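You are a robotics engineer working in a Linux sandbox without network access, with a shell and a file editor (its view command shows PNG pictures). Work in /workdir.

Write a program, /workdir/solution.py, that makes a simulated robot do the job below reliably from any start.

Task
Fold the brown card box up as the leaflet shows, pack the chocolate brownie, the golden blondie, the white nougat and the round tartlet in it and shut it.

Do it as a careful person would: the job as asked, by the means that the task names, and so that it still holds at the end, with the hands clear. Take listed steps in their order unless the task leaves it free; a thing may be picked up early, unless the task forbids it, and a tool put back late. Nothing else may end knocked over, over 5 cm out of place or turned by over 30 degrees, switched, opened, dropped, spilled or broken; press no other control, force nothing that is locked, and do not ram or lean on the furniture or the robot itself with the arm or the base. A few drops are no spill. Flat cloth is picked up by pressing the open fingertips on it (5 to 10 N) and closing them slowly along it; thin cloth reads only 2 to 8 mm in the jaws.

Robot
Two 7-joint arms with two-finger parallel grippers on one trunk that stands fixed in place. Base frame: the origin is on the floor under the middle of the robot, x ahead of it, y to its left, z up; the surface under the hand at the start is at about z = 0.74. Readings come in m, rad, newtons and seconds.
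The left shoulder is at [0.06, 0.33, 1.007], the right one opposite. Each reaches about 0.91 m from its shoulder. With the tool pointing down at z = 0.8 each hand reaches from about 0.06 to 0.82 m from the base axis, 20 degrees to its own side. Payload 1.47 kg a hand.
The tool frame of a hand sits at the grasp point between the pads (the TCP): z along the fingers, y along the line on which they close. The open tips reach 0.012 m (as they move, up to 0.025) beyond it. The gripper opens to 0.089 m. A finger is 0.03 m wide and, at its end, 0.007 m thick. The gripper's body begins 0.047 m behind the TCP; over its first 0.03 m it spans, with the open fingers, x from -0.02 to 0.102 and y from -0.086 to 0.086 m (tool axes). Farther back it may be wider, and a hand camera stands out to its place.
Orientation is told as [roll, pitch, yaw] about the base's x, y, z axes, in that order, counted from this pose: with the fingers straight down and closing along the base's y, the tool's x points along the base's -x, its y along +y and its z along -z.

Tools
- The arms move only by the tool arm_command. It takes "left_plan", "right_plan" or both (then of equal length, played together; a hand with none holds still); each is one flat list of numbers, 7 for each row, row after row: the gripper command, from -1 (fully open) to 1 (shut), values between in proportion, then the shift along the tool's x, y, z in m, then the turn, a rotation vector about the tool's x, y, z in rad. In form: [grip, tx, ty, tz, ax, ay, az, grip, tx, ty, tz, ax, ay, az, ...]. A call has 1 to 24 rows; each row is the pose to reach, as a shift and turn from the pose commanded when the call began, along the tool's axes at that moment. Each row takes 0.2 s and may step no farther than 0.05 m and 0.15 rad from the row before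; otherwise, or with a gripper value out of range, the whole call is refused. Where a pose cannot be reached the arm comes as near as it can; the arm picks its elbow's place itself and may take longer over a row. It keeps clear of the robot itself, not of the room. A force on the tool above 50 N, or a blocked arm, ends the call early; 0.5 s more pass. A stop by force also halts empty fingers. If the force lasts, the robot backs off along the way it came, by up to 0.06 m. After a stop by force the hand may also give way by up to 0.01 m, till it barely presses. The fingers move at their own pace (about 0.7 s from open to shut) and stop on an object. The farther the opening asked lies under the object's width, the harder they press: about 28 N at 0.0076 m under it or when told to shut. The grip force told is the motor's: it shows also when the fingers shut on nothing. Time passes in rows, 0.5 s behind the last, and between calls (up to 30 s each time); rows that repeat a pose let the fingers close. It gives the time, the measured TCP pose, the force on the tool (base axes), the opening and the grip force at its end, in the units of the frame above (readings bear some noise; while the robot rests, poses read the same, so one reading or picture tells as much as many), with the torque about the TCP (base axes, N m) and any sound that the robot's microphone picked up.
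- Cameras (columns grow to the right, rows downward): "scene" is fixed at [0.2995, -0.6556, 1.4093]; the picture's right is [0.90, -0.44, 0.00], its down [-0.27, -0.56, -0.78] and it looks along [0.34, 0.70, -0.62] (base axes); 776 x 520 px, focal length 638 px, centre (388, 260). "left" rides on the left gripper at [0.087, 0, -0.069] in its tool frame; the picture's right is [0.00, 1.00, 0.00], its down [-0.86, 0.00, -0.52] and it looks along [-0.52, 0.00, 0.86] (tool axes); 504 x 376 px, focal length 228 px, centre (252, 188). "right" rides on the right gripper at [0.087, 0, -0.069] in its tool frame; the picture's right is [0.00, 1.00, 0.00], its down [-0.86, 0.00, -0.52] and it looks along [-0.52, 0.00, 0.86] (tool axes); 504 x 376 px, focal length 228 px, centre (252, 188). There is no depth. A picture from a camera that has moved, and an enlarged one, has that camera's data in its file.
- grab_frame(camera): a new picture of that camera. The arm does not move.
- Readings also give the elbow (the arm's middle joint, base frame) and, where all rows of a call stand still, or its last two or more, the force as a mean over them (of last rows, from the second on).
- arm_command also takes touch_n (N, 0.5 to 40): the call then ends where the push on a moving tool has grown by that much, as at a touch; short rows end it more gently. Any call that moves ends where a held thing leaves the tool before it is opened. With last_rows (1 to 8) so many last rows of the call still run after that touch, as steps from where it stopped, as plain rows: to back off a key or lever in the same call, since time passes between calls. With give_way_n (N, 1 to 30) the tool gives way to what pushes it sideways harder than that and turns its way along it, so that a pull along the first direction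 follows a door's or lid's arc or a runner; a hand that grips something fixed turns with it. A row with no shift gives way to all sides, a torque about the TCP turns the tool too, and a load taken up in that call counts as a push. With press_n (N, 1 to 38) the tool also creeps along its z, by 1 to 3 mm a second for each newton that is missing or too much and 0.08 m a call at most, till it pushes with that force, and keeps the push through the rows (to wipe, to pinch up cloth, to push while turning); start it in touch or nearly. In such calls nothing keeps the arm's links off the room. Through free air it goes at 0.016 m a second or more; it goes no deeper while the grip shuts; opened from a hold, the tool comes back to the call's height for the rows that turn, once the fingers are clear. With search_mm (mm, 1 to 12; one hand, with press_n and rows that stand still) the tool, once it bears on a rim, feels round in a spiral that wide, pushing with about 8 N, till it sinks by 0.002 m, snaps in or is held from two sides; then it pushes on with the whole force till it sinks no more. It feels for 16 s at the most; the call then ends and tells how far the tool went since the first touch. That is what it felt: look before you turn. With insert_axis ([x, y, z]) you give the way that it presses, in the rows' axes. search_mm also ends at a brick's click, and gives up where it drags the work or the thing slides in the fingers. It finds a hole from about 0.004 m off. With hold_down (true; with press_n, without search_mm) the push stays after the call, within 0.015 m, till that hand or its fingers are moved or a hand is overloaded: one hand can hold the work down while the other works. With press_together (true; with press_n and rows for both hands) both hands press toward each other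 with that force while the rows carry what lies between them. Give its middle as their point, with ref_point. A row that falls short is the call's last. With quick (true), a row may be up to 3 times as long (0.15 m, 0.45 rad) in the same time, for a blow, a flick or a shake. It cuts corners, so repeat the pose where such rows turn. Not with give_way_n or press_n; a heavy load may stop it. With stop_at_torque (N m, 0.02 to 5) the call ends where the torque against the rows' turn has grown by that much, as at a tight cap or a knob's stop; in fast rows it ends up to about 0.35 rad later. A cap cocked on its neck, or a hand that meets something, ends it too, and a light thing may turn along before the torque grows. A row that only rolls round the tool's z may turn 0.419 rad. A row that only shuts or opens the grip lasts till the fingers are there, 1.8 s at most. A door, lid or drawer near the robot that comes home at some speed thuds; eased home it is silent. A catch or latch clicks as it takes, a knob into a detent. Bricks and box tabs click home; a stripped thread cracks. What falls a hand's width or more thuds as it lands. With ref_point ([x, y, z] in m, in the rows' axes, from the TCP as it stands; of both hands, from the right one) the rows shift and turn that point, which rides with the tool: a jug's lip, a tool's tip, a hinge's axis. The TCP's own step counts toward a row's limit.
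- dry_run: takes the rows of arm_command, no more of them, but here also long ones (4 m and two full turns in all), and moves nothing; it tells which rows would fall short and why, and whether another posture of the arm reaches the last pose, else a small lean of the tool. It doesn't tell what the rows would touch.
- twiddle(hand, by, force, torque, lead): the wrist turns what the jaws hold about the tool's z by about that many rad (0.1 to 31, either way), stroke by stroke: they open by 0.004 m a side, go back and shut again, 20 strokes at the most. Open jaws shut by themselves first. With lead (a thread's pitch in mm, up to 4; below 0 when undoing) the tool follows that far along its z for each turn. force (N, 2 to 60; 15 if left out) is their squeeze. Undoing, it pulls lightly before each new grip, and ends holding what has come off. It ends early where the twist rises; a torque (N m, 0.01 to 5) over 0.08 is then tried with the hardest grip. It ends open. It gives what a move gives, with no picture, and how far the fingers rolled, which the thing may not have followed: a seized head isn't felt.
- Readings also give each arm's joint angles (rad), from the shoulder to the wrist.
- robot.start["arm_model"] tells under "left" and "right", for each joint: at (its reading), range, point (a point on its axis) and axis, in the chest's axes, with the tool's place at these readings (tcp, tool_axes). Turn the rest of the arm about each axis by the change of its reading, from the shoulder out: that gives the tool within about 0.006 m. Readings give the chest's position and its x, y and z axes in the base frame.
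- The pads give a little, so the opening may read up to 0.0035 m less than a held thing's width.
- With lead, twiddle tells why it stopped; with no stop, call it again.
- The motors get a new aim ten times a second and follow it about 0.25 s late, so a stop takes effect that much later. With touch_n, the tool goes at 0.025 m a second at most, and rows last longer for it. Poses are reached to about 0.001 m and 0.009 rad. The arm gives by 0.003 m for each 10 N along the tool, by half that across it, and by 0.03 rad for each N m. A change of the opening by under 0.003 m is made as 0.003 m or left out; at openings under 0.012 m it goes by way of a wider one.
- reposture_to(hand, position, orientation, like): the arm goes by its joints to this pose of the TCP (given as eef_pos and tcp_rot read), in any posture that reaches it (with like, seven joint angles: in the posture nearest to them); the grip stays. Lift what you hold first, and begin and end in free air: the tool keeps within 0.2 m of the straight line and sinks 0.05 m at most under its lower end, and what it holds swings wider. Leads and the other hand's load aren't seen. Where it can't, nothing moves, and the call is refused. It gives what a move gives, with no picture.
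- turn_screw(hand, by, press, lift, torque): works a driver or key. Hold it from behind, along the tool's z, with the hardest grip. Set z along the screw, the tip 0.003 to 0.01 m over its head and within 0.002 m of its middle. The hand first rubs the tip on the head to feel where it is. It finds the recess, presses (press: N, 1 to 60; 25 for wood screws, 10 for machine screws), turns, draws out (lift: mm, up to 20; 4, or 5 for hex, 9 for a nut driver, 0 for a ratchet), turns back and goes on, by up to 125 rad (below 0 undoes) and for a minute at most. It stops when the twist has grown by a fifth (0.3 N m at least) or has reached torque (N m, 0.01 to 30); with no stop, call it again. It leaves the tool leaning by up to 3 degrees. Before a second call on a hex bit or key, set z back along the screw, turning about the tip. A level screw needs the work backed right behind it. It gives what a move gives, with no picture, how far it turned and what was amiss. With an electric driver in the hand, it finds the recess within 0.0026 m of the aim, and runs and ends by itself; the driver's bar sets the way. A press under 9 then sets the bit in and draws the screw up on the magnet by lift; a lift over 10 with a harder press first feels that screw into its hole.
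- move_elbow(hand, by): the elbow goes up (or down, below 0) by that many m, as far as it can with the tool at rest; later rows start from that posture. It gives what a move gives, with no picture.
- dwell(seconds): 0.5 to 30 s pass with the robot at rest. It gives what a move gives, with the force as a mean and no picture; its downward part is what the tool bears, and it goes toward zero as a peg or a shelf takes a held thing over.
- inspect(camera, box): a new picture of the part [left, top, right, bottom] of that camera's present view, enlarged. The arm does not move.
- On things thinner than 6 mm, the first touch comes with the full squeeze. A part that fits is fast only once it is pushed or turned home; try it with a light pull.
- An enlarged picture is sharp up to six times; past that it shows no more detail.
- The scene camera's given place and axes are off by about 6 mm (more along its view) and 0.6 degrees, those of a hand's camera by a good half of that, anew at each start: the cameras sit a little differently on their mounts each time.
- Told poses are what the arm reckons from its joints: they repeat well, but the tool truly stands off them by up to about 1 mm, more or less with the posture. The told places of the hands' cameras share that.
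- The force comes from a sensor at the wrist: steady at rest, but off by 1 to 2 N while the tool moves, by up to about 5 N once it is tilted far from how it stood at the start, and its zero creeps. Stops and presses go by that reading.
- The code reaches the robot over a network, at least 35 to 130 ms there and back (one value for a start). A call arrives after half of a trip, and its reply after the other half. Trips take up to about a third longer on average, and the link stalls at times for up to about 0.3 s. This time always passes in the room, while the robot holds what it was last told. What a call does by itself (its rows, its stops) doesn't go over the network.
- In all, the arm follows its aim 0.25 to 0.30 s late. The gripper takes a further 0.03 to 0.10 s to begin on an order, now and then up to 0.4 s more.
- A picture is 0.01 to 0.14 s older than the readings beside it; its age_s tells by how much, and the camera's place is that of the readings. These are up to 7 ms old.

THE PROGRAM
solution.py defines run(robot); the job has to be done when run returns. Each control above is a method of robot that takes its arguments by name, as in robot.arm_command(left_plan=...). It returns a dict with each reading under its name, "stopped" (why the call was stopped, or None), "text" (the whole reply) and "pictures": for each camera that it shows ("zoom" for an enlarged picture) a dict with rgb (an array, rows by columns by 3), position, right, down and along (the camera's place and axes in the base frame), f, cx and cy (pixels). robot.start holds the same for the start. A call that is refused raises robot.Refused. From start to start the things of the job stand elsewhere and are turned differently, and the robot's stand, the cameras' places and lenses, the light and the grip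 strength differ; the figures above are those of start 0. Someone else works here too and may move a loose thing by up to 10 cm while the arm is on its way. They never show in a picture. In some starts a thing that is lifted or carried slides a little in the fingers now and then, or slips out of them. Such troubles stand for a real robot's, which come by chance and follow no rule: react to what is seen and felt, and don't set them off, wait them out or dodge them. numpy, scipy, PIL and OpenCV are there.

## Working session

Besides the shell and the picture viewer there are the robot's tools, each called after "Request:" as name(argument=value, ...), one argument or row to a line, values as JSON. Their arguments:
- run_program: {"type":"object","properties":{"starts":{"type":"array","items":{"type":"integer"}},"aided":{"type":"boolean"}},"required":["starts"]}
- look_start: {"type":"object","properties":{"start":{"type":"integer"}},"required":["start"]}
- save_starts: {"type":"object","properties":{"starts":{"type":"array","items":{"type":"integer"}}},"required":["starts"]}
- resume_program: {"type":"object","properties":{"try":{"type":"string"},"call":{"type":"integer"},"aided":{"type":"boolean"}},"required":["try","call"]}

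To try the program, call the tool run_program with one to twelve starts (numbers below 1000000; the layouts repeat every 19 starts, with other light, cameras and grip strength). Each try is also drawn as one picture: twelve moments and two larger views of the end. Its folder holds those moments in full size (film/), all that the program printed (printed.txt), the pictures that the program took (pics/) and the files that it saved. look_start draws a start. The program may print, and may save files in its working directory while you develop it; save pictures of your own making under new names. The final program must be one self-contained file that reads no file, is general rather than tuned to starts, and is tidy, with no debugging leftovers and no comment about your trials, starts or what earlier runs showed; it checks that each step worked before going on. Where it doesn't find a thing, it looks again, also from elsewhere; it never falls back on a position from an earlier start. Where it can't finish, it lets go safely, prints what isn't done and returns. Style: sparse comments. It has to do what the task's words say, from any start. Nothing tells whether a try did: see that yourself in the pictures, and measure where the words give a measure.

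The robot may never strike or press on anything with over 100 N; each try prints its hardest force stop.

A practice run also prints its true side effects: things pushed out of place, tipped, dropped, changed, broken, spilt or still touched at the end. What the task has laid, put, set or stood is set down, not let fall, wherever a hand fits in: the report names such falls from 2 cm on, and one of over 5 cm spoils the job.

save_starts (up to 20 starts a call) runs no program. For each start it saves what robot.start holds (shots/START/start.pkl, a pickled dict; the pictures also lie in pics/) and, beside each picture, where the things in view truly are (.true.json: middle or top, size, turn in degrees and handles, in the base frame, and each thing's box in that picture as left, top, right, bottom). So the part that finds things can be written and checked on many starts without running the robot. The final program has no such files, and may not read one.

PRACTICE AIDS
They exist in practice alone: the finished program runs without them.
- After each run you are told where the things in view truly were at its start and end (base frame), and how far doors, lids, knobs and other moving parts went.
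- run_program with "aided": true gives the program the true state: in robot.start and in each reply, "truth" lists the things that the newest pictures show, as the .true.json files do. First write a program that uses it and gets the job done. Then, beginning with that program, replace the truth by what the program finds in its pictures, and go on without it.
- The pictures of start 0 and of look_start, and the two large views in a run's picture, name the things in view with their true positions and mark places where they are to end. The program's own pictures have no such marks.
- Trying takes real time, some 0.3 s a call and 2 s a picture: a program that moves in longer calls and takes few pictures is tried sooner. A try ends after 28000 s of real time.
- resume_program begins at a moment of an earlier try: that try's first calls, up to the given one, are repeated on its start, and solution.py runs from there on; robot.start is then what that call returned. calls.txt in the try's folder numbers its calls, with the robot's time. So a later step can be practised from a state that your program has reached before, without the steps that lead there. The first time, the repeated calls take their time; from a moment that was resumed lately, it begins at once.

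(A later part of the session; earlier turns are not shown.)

```bash
cd /workdir; ls; wc -l *.py dev/*
```

```text
__pycache__
dev
pics
runs
shots
solution.py
start0
view
   720 solution.py
   208 dev/core.py
    72 dev/dbg.py
    31 dev/e1.py
    27 dev/e2.py
    40 dev/e3.py
    48 dev/e4.py
    64 dev/e5.py
    47 dev/e6.py
    30 dev/e7.py
    40 dev/e8.py
    40 dev/e9.py
    96 dev/fake.py
     2 dev/last.sh
   129 dev/lib0.py
    19 dev/lib1.py
     2 dev/mk.sh
     8 dev/mont.py
    80 dev/old_s4.py
    15 dev/ortho.py
     3 dev/p.sh
    11 dev/r1.py
    23 dev/r2.py
     8 dev/r3.py
    25 dev/r4.py
    10 dev/r5.py
    18 dev/r6.py
    20 dev/r7.py
    24 dev/r8.py
    75 dev/s0.py
   112 dev/s1.py
    48 dev/s2.py
   105 dev/s3.py
    80 dev/s4.py
    21 dev/scan.py
  2301 total
```

```bash
cd /workdir; cat core.py; cat dbg.py
```

```text
cat: core.py: No such file or directory
cat: dbg.py: No such file or directory
```

```bash
cd /workdir; cat s1.py s2.py s3.py
```

```text
cat: s1.py: No such file or directory
cat: s2.py: No such file or directory
cat: s3.py: No such file or directory
```

```bash
cd /workdir/dev; cat core.py; cat dbg.py
```

```text
import math

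import cv2
import numpy as np
from scipy.spatial.transform import Rotation as Rot

DOWN = np.diag([-1.0, 1.0, -1.0])
OPEN = 0.0888
SHOULDER = {'left': (0.06, 0.33), 'right': (0.06, -0.33)}
HANDS = ('left', 'right')
X, Y, Z = np.eye(3)


def vec(*a):
    return np.array(a, float)


def unit(a):
    return a / np.linalg.norm(a)


def sin(deg):
    return math.sin(math.radians(deg))


def cos(deg):
    return math.cos(math.radians(deg))


def rot(axis, deg):
    return Rot.from_rotvec(unit(np.asarray(axis, float)) * math.radians(deg)).as_matrix()


def wrap(deg, about=0.0):
    return (deg - about + 180) % 360 - 180 + about


def heading(v):
    return math.degrees(math.atan2(v[1], v[0]))


def tip_reach(w):
    return float(np.interp(w, [0, 0.02, 0.04, 0.05, 0.06, 0.075, OPEN],
                           [0.0245, 0.0252, 0.0245, 0.0232, 0.0215, 0.0178, 0.0130]))


def lean_to(direction, deg):
    """The turn that tips the hand's back from the vertical toward a level direction."""
    return rot(np.cross(Z, direction), deg)


def upright(camera):
    """Tool axes with the fingers down and the camera toward a heading."""
    return rot(Z, camera + 180) @ DOWN


def split(R):
    """A tool orientation as (lean as a rotation vector, heading of the camera)."""
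    axis = np.cross(Z, -R[:, 2])
    n = np.linalg.norm(axis)
    lean = axis / n * math.atan2(n, -R[2, 2]) if n > 1e-9 else np.zeros(3)
    return lean, heading(Rot.from_rotvec(-lean).apply(R[:, 0]))


class Frame:
    def __init__(self, origin, yaw):
        self.o, self.yaw, self.R = np.array(origin, float), yaw, rot(Z, yaw)

    def at(self, *p):
        return self.o + self.R @ np.ravel(p)

    def local(self, p):
        return (np.asarray(p) - self.o) @ self.R

    def tipped(self, about, deg):
        F = Frame(self.o, self.yaw)
        F.R = self.R @ rot(X, deg)
        F.o = self.at(about) - F.R @ about
        return F

    def pose(self, tip, R, w, pad=None):
        """The hand pose that puts the middle of the tips, or the pad edge of the finger toward `pad`, at `tip`."""
        p = np.asarray(tip, float) - R[:, 2] * tip_reach(w)
        if pad is not None:
            p = p - R[:, 1] * math.copysign(w / 2, R[:, 1] @ pad)
        return self.at(p), self.R @ R, w


class Rig:
    """Both arms, driven by lists of (position, axes, opening) in the base frame."""

    def __init__(self, robot):
        self.robot, self.last = robot, robot.start
        self.cmd = {h: [*self.pose(h), self.width(h) if self.width(h) > 0.004 else 0.0] for h in HANDS}

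    def pose(self, h):
        return np.array(self.last[h + '_eef_pos']), Rot.from_euler('xyz', self.last[h + '_tcp_rot']).as_matrix() @ DOWN

    def force(self, h):
        return np.array(self.last[h + '_ft_force'])

    def width(self, h):
        return self.last[h + '_grip_width']

    def rows(self, h, way, step, turn):
        p, R, w = self.cmd[h]
        out = []
        for q, S, v in way:
            q, S, v = p if q is None else q, R if S is None else S, w if v is None else v
            rv = Rot.from_matrix(R.T @ S).as_rotvec()
            n = max(1, math.ceil(np.linalg.norm(q - p) / step - 1e-6), math.ceil(np.linalg.norm(rv) / turn - 1e-6))
            for t in np.arange(1, n + 1) / n:
                out.append((p + (q - p) * t, R @ Rot.from_rotvec(rv * t).as_matrix(), w + (v - w) * t))
            p, R, w = q, S, v
        return out

    def plan(self, h, rows):
        p, R, _ = self.cmd[h]
        return [float(x) for q, S, w in rows
                for x in (np.clip(1 - 2 * w / OPEN, -1, 1), *(R.T @ (q - p)), *Rot.from_matrix(R.T @ S).as_rotvec())]

    def nearest(self, h, rows):
        p, R = self.pose(h)
        best = None
        for a, b in zip(rows, rows[1:]):
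            rv = Rot.from_matrix(a[1].T @ b[1]).as_rotvec()
            d = np.r_[b[0] - a[0], 0.05 * rv]
            e = np.r_[p - a[0], 0.05 * Rot.from_matrix(a[1].T @ R).as_rotvec()]
            t = float(np.clip(e @ d / max(d @ d, 1e-12), 0, 1))
            miss = np.linalg.norm(e - t * d)
            if best is None or miss < best[0]:
                best = miss, [a[0] + t * d[:3], a[1] @ Rot.from_rotvec(t * rv).as_matrix(), a[2] + t * (b[2] - a[2])]
        return best[1]

    def go(self, ways, step=0.04, turn=0.14, **options):
        """Play the ways of one or both hands; gives the reason of an early stop, or None."""
        plans = {h: self.rows(h, way, step, turn) for h, way in ways.items()}
        n = max(map(len, plans.values()))
        for rows in plans.values():
            rows += [rows[-1]] * (n - len(rows))
        size = 24 if all(np.trace(self.cmd[h][1].T @ r[1]) > -0.7 for h in plans for r in plans[h]) else 18
        for i in range(0, n, size):
            part = {h: rows[i:i + size] for h, rows in plans.items()}
            self.last = self.robot.arm_command(**{h + '_plan': self.plan(h, r) for h, r in part.items()}, **options)
            why = self.last['stopped']
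            for h, rows in part.items():
                was = self.cmd[h]
                self.cmd[h] = self.nearest(h, [was] + rows) if why else list(rows[-1])
                p, R = self.pose(h)
                if 'press_n' in options:
                    axis = was[1] @ options['insert_axis']
                    self.cmd[h][0] = self.cmd[h][0] + axis * ((p - self.cmd[h][0]) @ axis + 0.0003 * options['press_n'])
                elif (why and 'measured one' in why) or h + ' hand out of reach' in self.last['text']:
                    self.cmd[h][:2] = p, R
            if why:
                return why
        return None

    def move(self, h, *way, **options):
        return self.go({h: way}, **options)

    def shift(self, h, d, **options):
        return self.move(h, (self.cmd[h][0] + d, None, None), **options)

    def swing(self, h, goal):
        """A straight way to a pose, rolling the way round that the wrist has room for."""
        p, R, w = self.cmd[h]
        q, S, v = goal
        (lean0, turn0), (lean1, turn1) = split(R), split(S)
        roll = math.degrees(self.last[h + '_joint angles'][6]) * (1 if h == 'left' else -1)
        turn0 = wrap(turn0, heading(p[:2] - SHOULDER[h]) + roll)
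        turn1 = wrap(turn1, heading(q[:2] - SHOULDER[h]))
        n = max(1, math.ceil(abs(turn1 - turn0) / 40))
        return [(p + (q - p) * t, Rot.from_rotvec(lean0 + (lean1 - lean0) * t).as_matrix() @ upright(turn0 + (turn1 - turn0) * t),
                 w + (v - w) * t) for t in np.arange(1, n + 1) / n]

    def travel(self, **goals):
        why = self.go({h: self.swing(h, goal) + [(None, None, None)] for h, goal in goals.items()})
        for h in goals:
            self.sync(h)
        return why

    def sync(self, h):
        self.cmd[h][:2] = self.pose(h)

    def give(self, h, force):
        """How far the command has to lead the hand for it to push with `force`."""
        r = self.cmd[h][0] - (*SHOULDER[h], 1.007)
        along = r * (r @ force) / (r @ r)
        return 0.00035 * along + 0.0021 * (r @ r) * (force - along)

    def bear(self, h, force, zero, within=2.0):
        """With the hand in touch, bring its push to `force`; gives the push reached."""
        for _ in range(6):
            missing = force - (zero - self.force(h))
            if np.linalg.norm(missing) < within:
                break
            self.shift(h, 0.9 * self.give(h, missing), step=0.006)
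        return zero - self.force(h)

    def axis(self, h, d):
        return (self.cmd[h][1].T @ unit(d)).tolist()

    def reposture(self, h, p, R):
        like = [-0.5, 0.5, 0.8, 1.6, -0.4, 1.3, 0.0]
        self.last = self.robot.reposture_to(hand=h, position=list(map(float, p)), like=like,
                                            orientation=Rot.from_matrix(R @ DOWN).as_euler('xyz').tolist())
        self.cmd[h][:2] = self.pose(h)

np.set_printoptions(precision=4, suppress=True, linewidth=200)
SEEN = {}
def truth(r):
    T = {t['name'].replace('brown card box ', ''): t for t in r.get('truth', [])}
    SEEN.update(T)
    return T
def true_box(g):
    truth(g.last); b = SEEN['brown card box']
    return Frame((b['centre'][0], b['centre'][1], 0.74), b['yaw'])
def locate(g, B):
    T = true_box(g); B.o, B.yaw, B.R = T.o, T.yaw, T.R
def moved(b):
    k = (tuple(b.get('centre', ())), b.get('yaw'), b.get('tilt'))
    if not b or SEEN.get('was') == k: return ''
    SEEN['was'] = k
    return f" box{list(k[0])} {k[1]} {k[2]}"
ANG = {}
def state(g):
    T = truth(g.last); b = T.get('brown card box', {}); out = []
    for k, v in sorted(T.items()):
        if 'now' in v and abs(v['now'] - ANG.get(k, 0)) > 1.5:
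            ANG[k] = v['now']; out.append(f"{''.join(w[0] for w in k.split()) if ' ' in k else k}={v['now']:.0f}")
    return ' '.join(out) + moved(b)
def mark(g, tag):
    ANG.clear(); print('MARK', tag, 't=%.1f' % g.last['clock'], state(g))
def say(g, tag, B=None, pic=None):
    if pic: 
        r = g.robot.grab_frame(camera=pic); g.last = {**g.last, 'truth': r.get('truth', [])}
    R = B.R if B else np.eye(3)
    s = f"{tag}: {state(g)}"
    for h in HANDS:
        F = g.force(h) @ R; e = (g.pose(h)[0] - g.cmd[h][0]) @ R * 1000
        if (np.abs(F).max() > 1.5 or np.abs(e).max() > 1.5) and (F[2] < 20 or tag == 'held'): s += f" |{h[0]} F{np.round(F).astype(int)} e{np.round(e).astype(int)} w{g.width(h)*1000:.0f}"
    for h in HANDS:
        q = np.array(g.last[h + '_joint angles']); lo = np.array([-3.05, -2.02, -3.05, -0.05, -3.05, -1.66, -3.05]); hi = np.array([3.05, 2.06, 3.05, 3.16, 3.05, 3.1, 3.05])
        if min((q - lo).min(), (hi - q).min()) < 0.15: s += f" LIM{h[0]}{np.round(q, 1)}"
    print(s, (g.last['stopped'] or '')[:50])
def snap(g, B, at=(0, 0, 0.03), half=130):
    c = g.robot.start['pictures']['scene'] if 'scene' in g.robot.start.get('pictures', {}) else None
    if c is None:
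        c = SEEN.get('cam') or g.robot.grab_frame(camera='scene')['pictures']['scene']; SEEN['cam'] = c
    d = B.at(*at) - c['position']; z = d @ c['along']
    u, v = c['cx'] + c['f'] * (d @ c['right']) / z, c['cy'] + c['f'] * (d @ c['down']) / z
    H, W = c['rgb'].shape[:2]; hw, hh = half, half * 2 // 3
    u, v = min(max(u, hw), W - hw), min(max(v, hh), H - hh)
    g.robot.inspect(camera='scene', box=[int(u - hw), int(v - hh), int(u + hw), int(v + hh)])

class Carry:
    def __contains__(s, w): return 0.006 < w < 0.013
Carry = Carry()
_go = Rig.go
def go_checked(self, ways, **k):
    why = _go(self, ways, **k)
    t = self.last.get('text', '')
    SEEN['n'] = SEEN.get('n', 0) + 1
    b = truth(self.last).get('brown card box')
    if b:
        now = np.r_[b['centre'][:2], b['yaw'] * 0.0015]
        if np.linalg.norm(now - SEEN.get('pos', now)) > 0.003 and self.width('left') not in Carry and not b['tilt']: print('   MOVED in go', SEEN['n'], list(ways), b['centre'], b['yaw'])
        SEEN['pos'] = now
    if 'short' in t or 'reach' in t: print('   SHORT:', [l for l in t.split(chr(10)) if 'short' in l or 'reach' in l][0][:200])
    if why and 'touch_n' not in k: print('   STOP:', why[:100])
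    for l in t.split(chr(10)):
        if 'click' in l or 'thud' in l or 'crack' in l: print('   SOUND:', l[:100])
    return why
Rig.go = go_checked
def closeup(g, h, p, half=40):
    c = g.robot.grab_frame(camera=h)['pictures'][h]
    d = p - c['position']; z = d @ c['along']
    u, v = c['cx'] + c['f'] * (d @ c['right']) / z, c['cy'] + c['f'] * (d @ c['down']) / z
    g.robot.inspect(camera=h, box=[int(u - half), int(v - half * 2 // 3), int(u + half), int(v + half * 2 // 3)])
```

```bash
cd /workdir/dev; cat s1.py s2.py s3.py
```

```text
# The blank, in the frame of its base: x to the right, y toward the lid.
HALF_X, HALF_Y, WALL, CARD = 0.0865, 0.0765, 0.045, 0.003
EAR_Y = {-1: -0.0745, 1: 0.076}
HAND_OF = {-1: 'left', 1: 'right'}
STAY = (None, None, None)


def hold(g, B, h, x, y, R, force=(0, 0, -15)):
    g.move(h, B.pose((x, y, 0.010), R, 0))
    zero = g.force(h)
    g.move(h, B.pose((x, y, 0.002), R, 0), step=0.004)
    g.bear(h, B.R @ force, zero)
    locate(g, B)


def crease_in(g):
    """Card keeps more of a fold that is held for a while."""
    g.last = g.robot.dwell(seconds=6)


def let_go(g, h, rise=0.09):
    p = g.pose(h)[0]
    g.move(h, (p + Z * 0.002, None, None), (vec(p[0], p[1], 0.74 + rise), None, None), step=0.015)


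def holding(side):
    return -side * 0.035, 0.0, lean_to(-side * X, 20) @ upright(90 + 90 * side)


class Crease:
    """A hinge on the table and the hand that works on the panel beyond it."""

    def __init__(self, g, B, h, point, out, length, camera):
        self.g, self.B, self.h, self.point, self.out, self.length, self.camera = g, B, h, point, out, length, camera

    def pad(self, u, z, tilt, w=0.035):
        return self.B.pose(self.point + self.out * u + Z * z, lean_to(self.out, tilt) @ upright(self.camera), w, self.out)

    def face(self, a, r, tilt, w=0.04, gap=0.0):
        off = CARD / 2 + gap
        return self.pad(r * cos(a) + off * sin(a), CARD / 2 + r * sin(a) - off * cos(a), tilt, w)

    def ready(self, z):
        return self.pad(self.length + 0.008, z, 5, 0.07)

    def lift(self, top, push, spring):
        """Press a pad against the flat panel's edge and carry the edge up by friction."""
        g, h, L, out = self.g, self.h, self.length, self.B.R @ self.out
        g.move(h, self.ready(0.007))
        zero = g.force(h)
        g.move(h, self.ready(-0.001), step=0.004)
        g.bear(h, -3 * Z, zero, 1.5)
        g.shift(h, -0.012 * out, step=0.004)
        first = -push * out - 3 * Z
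        g.bear(h, first, zero, 1.5); say(g, 'pre', self.B)
        p, R, w = g.cmd[h]
        way = []
        for a in (0.5, 1, 2, *np.arange(4, top + 1, 3)):
            force = -push * (cos(a) * out + sin(a) * Z) + spring * min(1, a / 12) * (cos(a) * Z - sin(a) * out)
            way.append((p + L * ((cos(a) - 1) * out + sin(a) * Z) + g.give(h, force - first), R, w))
        g.move(h, *way, step=0.02); say(g, 'lift', self.B)
        g.move(h, self.ready(L * sin(top)), step=0.01)


def raise_side(g, B, side):
    h, other = HAND_OF[side], HAND_OF[-side]
    x, y, R = holding(side)
    c = Crease(g, B, h, vec(side * HALF_X, 0, 0), side * X, WALL, 90)
    g.travel(**{other: B.pose((x, y, 0.09), R, 0), h: c.ready(0.08)})
    hold(g, B, other, x, y, R, (side * 6, 0, -32))
    c.lift(44, 18, 4.4)
    g.move(h, c.pad(WALL + 0.012, 0.005, 25, 0.04))
    g.move(h, c.pad(0.03, 0.010, 25, 0.04), c.face(60, 0.028, 25), step=0.006)
    g.move(h, *[c.face(a, 0.03, 20) for a in np.linspace(70, 152, 8)], step=0.008); say(g, 'end', B)
    crease_in(g)
    g.move(h, *[c.face(a, 0.03, 20) for a in (110, 90, 70, 50)], c.pad(0.035, 0.075, 20, 0.05))


def fold_ear(g, B, side, end, tight):
    h, s = HAND_OF[side], 85
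    up, inward = vec(side * cos(s), 0, sin(s)), vec(-side * sin(s), 0, cos(s))
    back = lean_to(-Y, 10 if end > 0 else 0) @ upright(90)
    hinge = vec(side * HALF_X, EAR_Y[end], CARD / 2)
    def outer(n, t, z=0.009):
        return B.pose(hinge + (-side * n, end * t, z), lean_to(side * X, 10) @ back, 0.04, side * X)
    def inner(n, t, w, height=0.026):
        return B.pose(hinge + end * t * Y + up * height + inward * n, lean_to(side * X, 90 - s) @ back, w, inward)
    clear = 0.068 if end < 0 else 0.058
    g.move(h, outer(-0.022, 0.042, 0.085), outer(-0.022, 0.042), step=0.02)
    g.move(h, outer(0.015, 0.038), outer(0.036, 0.021), STAY, STAY, step=0.008)
    g.move(h, outer(0.015, clear, 0.015), inner(0.022, clear, 0.05), step=0.015)
    g.move(h, inner(0.026, 0.005, 0.05), inner(0.026, -0.032, 0.04), inner(tight - CARD / 2, -0.032, tight), STAY, step=0.008); say(g, 'ear d', B)
    crease_in(g)
    g.move(h, inner(0.03, -0.03, 0.032), inner(0.03, 0.02, 0.032), inner(0.022, 0.04, 0.04), inner(0.015, 0.04, 0.04, 0.085), step=0.012)


def tray(g, B):
    raise_side(g, B, 1)
    let_go(g, 'left')
    raise_side(g, B, -1)
    g.shift('right', g.give('right', Z * 18 + B.R @ X * 6), step=0.01)
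    fold_ear(g, B, -1, -1, 0.03)
    fold_ear(g, B, -1, 1, 0.019)
    let_go(g, 'right')
    x, y, R = holding(1)
    g.travel(left=B.pose((x, y, 0.09), R, 0), right=B.pose((0.14, 0, 0.09), upright(90), 0.04))
    hold(g, B, 'left', x, y, R)
    fold_ear(g, B, 1, -1, 0.03)
    fold_ear(g, B, 1, 1, 0.019)
    let_go(g, 'left')


FLAP = 0.0965


def front_finger(B, y, z, tilt, w):
    """The pad edge of the left hand's finger nearer the lid, at a place measured from the front crease."""
    return B.pose((-0.035, y - HALF_Y, z), lean_to(-Y, tilt) @ lean_to(-X, 8) @ upright(180), w, Y)


def raise_front(g, B):
    h = 'left'
    edge = Crease(g, B, h, vec(0, -HALF_Y - 0.048, 0), -Y, FLAP - 0.048, 180)
    R = lean_to(X + Y * 0.5, 22) @ upright(0)
    g.travel(left=edge.ready(0.08))
    g.travel(right=B.pose((0.005, 0.045, 0.09), R, 0))
    hold(g, B, 'right', 0.005, 0.045, R, (0, -6, -32))
    edge.lift(55, 18, 4.4)
    c = Crease(g, B, h, vec(-0.035, -HALF_Y, 0), -Y, FLAP, 180)
    g.move(h, c.pad(FLAP + 0.014, 0.005, 25, 0.04)); say(g, 'under', B)
    g.move(h, c.pad(0.080, 0.009, 25, 0.04), step=0.006)
    g.move(h, *[c.pad(0.076 * cos(a), 0.076 * sin(a), 25, 0.03) for a in range(15, 105, 8)], step=0.012); say(g, 'up', B)
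    g.move(h, *[c.pad(-0.003 + 0.034 * cos(a), 0.053 + 0.034 * sin(a), 25, 0.025) for a in (135, 150, 165, 180)], step=0.006); say(g, 'over', B)


def roll_front(g, B):
    h = 'left'
    g.move(h, front_finger(B, 0.040, 0.056, 15, 0.003), STAY, STAY, front_finger(B, 0.039, 0.055, -3, 0.003))
    g.move(h, *[front_finger(B, 0.038, 0.054, -6, w) for w in np.linspace(0.01, 0.066, 8)], STAY)
    g.move(h, front_finger(B, 0.038, 0.052, 25, 0.066), front_finger(B, 0.037, 0.050, 30, 0.044), step=0.003); say(g, 'straddle', B)
    let_go(g, 'right')
    for y, z in ((0.036, 0.042), (0.034, 0.035), (0.030, 0.028), (0.023, 0.022), (0.014, 0.018), (0.007, 0.014), (0.0, 0.01)):
        d = vec(y + 0.002, max(0, z - 0.026))
        for _ in range(2):
            if not g.move(h, front_finger(B, y, z, heading(d), np.linalg.norm(d)), STAY, step=0.006): break
        say(g, y, B)
    locate(g, B)
    R = lean_to(X, 15) @ upright(0)
    g.travel(right=B.pose((0.045, 0.004 - HALF_Y, 0.09), R, 0))
    g.move('right', B.pose((0.045, 0.004 - HALF_Y, 0.056), R, 0)); mark(g, 'ready')
    for i in range(9):
        g.shift('right', -0.003 * Z + g.give('right', -4 * Z) * (1, 1, 0), step=0.002); say(g, 'press', B); print(g.force('right'))
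        if g.force('right')[2] > 38: break
    snap(g, B, (0, -0.06, 0.04), 100)
    let_go(g, 'right', 0.12)
    g.move(h, (None, None, 0.035), STAY, STAY)
    g.shift(h, Z * 0.1); say(g, 'free', B)
    snap(g, B, (0, -0.06, 0.04), 100)


BACK, LID, LID_X, FLAP_LEN = 0.0445, 0.142, 0.082, 0.038
TOE = vec(0, -HALF_Y - CARD / 2, 0)
REST = 45


def lid_axes(back, lid):
    """The lid's crease, the way along the lid and its inward normal, for the angles of the two long creases."""
    a = back + lid
    return vec(0, HALF_Y + BACK * cos(back), CARD / 2 + BACK * sin(back)), vec(0, cos(a), sin(a)), vec(0, -sin(a), cos(a))


def slanted(out, along, slant):
    """Tool axes for a pinch on a flap, the hand's back turned from the flap's way toward `along`."""
    back, camera = out * cos(slant) + along * sin(slant), along * cos(slant) - out * sin(slant)
    return np.column_stack([camera, np.cross(-back, camera), -back])


def on_front(B, w=0.0, rise=0.0):
    R = lean_to(-X, 30) @ upright(0)
    return B.pose(vec(-0.03, 0.003 - HALF_Y, 0.018) - R[:, 2] * rise, R, w)


def on_wing(B, side, back, fold, w=0.0, off=0.0, lid=0):
    o, along, inward = lid_axes(back, lid)
    out = side * X * cos(fold) + inward * sin(fold)
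    R = slanted(out, along, 45)
    return B.pose(o + side * LID_X * X + along * 0.092 + out * 0.021 - R[:, 2] * off, R, w)


def on_tuck(B, back, lid, fold, w=0.0, off=0.0):
    o, along, inward = lid_axes(back, lid)
    out = along * cos(fold) + inward * sin(fold)
    R = slanted(out, X, 25)
    return B.pose(o + along * LID + out * 0.016 - R[:, 2] * off, R, w)


def station(x, y, yaw, tip=0.0):
    """The tray with the foot of its front wall at (x, y), tipped forward about it."""
    return Frame(vec(x, y, 0.74) - rot(Z, yaw) @ TOE, yaw).tipped(TOE, tip)


def glide(a, b):
    a, b = np.array(a, float), np.array(b, float)
    n = max(2, math.ceil(np.abs((b - a) / (0.02, 0.02, 5, 5, 5, 7)[:len(a)]).max()))
    return [a + (b - a) * t for t in np.arange(1, n + 1) / n]


def carry(g, a, b):
    g.move('left', *[on_front(station(*s)) for s in glide(a, b)])
    return b


def pinch(g, at):
    p, R, w = at(0.08, 0.06)
    g.travel(right=(p + Z * 0.03, R, w))
    g.move('right', (p, R, w), at(0.08, 0), step=0.025)
    g.move('right', *[at(w, 0) for w in (0.065, 0.05, 0.035, 0.02, 0)], STAY, STAY, STAY)


def unpinch(g, at):
    g.move('right', at(0.03, 0), STAY, STAY, at(0.03, 0.09))


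def fold_wing(g, S, side, start, most):
    B = station(*S)
    for part in np.array_split(np.arange(start, most + 1, 5), 3):
        g.move('right', *[on_wing(B, side, REST, a) for a in part]); say(g, part[-1])
    crease_in(g)
    g.move('right', *[on_wing(B, side, REST, a) for a in np.linspace(most, 0.6 * most, 8)])
    unpinch(g, lambda w, off: on_wing(B, side, REST, 0.6 * most, w, off)); say(g, 'left wing')


def lid_flaps(g, B, x, P):
    g.travel(left=on_front(B, 0.035, 0.08))
    g.move('left', on_front(B, 0.035), step=0.02)
    g.move('left', on_front(B), STAY, STAY, STAY); say(g, 'front')
    S = carry(g, (*B.at(TOE)[:2], B.yaw, 0), (x + 0.03, P['y1'], P['yaw1'], 0))
    S = carry(g, S, (*S[:3], P['T1'])); say(g, 'tipped')
    pinch(g, lambda w, off: on_wing(station(*S), 1, -3, 10, w, off)); say(g, 'pinched')
    def both(a, b, at):
        steps = glide(a, b)
        g.go({'left': [on_front(station(*s[:4])) for s in steps], 'right': [at(station(*s[:4]), *s[4:]) for s in steps]})
        return b
    wing = lambda F, back: on_wing(F, 1, back, 10)
    state = both((*S, -3), (*S[:3], 0, 90), wing); say(g, 'back up')
    crease_in(g)
    S = both(state, (x, P['y2'], P['yaw2'], P['T2'], REST), wing)[:4]; say(g, 'eased')
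    fold_wing(g, S, 1, 10, 125)
    g.shift('right', Z * 0.05)
    S = carry(g, S, (x, P['y3'], P['yaw3'], P['T3']))
    pinch(g, lambda w, off: on_wing(station(*S), -1, REST, 10, w, off)); say(g, 'pinched')
    fold_wing(g, S, -1, 10, 125)
    g.shift('right', Z * 0.08)
    S = carry(g, S, (x, P['y4'], P['yaw4'], P['T4']))
    pinch(g, lambda w, off: on_tuck(station(*S), REST, 0, 5, w, off)); say(g, 'pinched')
    tuck = lambda F, back, fold, w=0.0, off=0.0: on_tuck(F, back, 0, fold, w, off)
    state = both((*S, REST, 5), (*S[:3], 10, 45, 75), tuck); say(g, 'tuck')
    state = both(state, (*S[:3], 0, 40, 135), tuck); say(g, 'tuck')
    crease_in(g)
    both(state, (*S[:3], 0, REST - 3, 80), tuck)
    B = station(*S[:3])
    unpinch(g, lambda w, off: tuck(B, REST - 3, 80, w, off)); say(g, 'tuck left')
    return B
```

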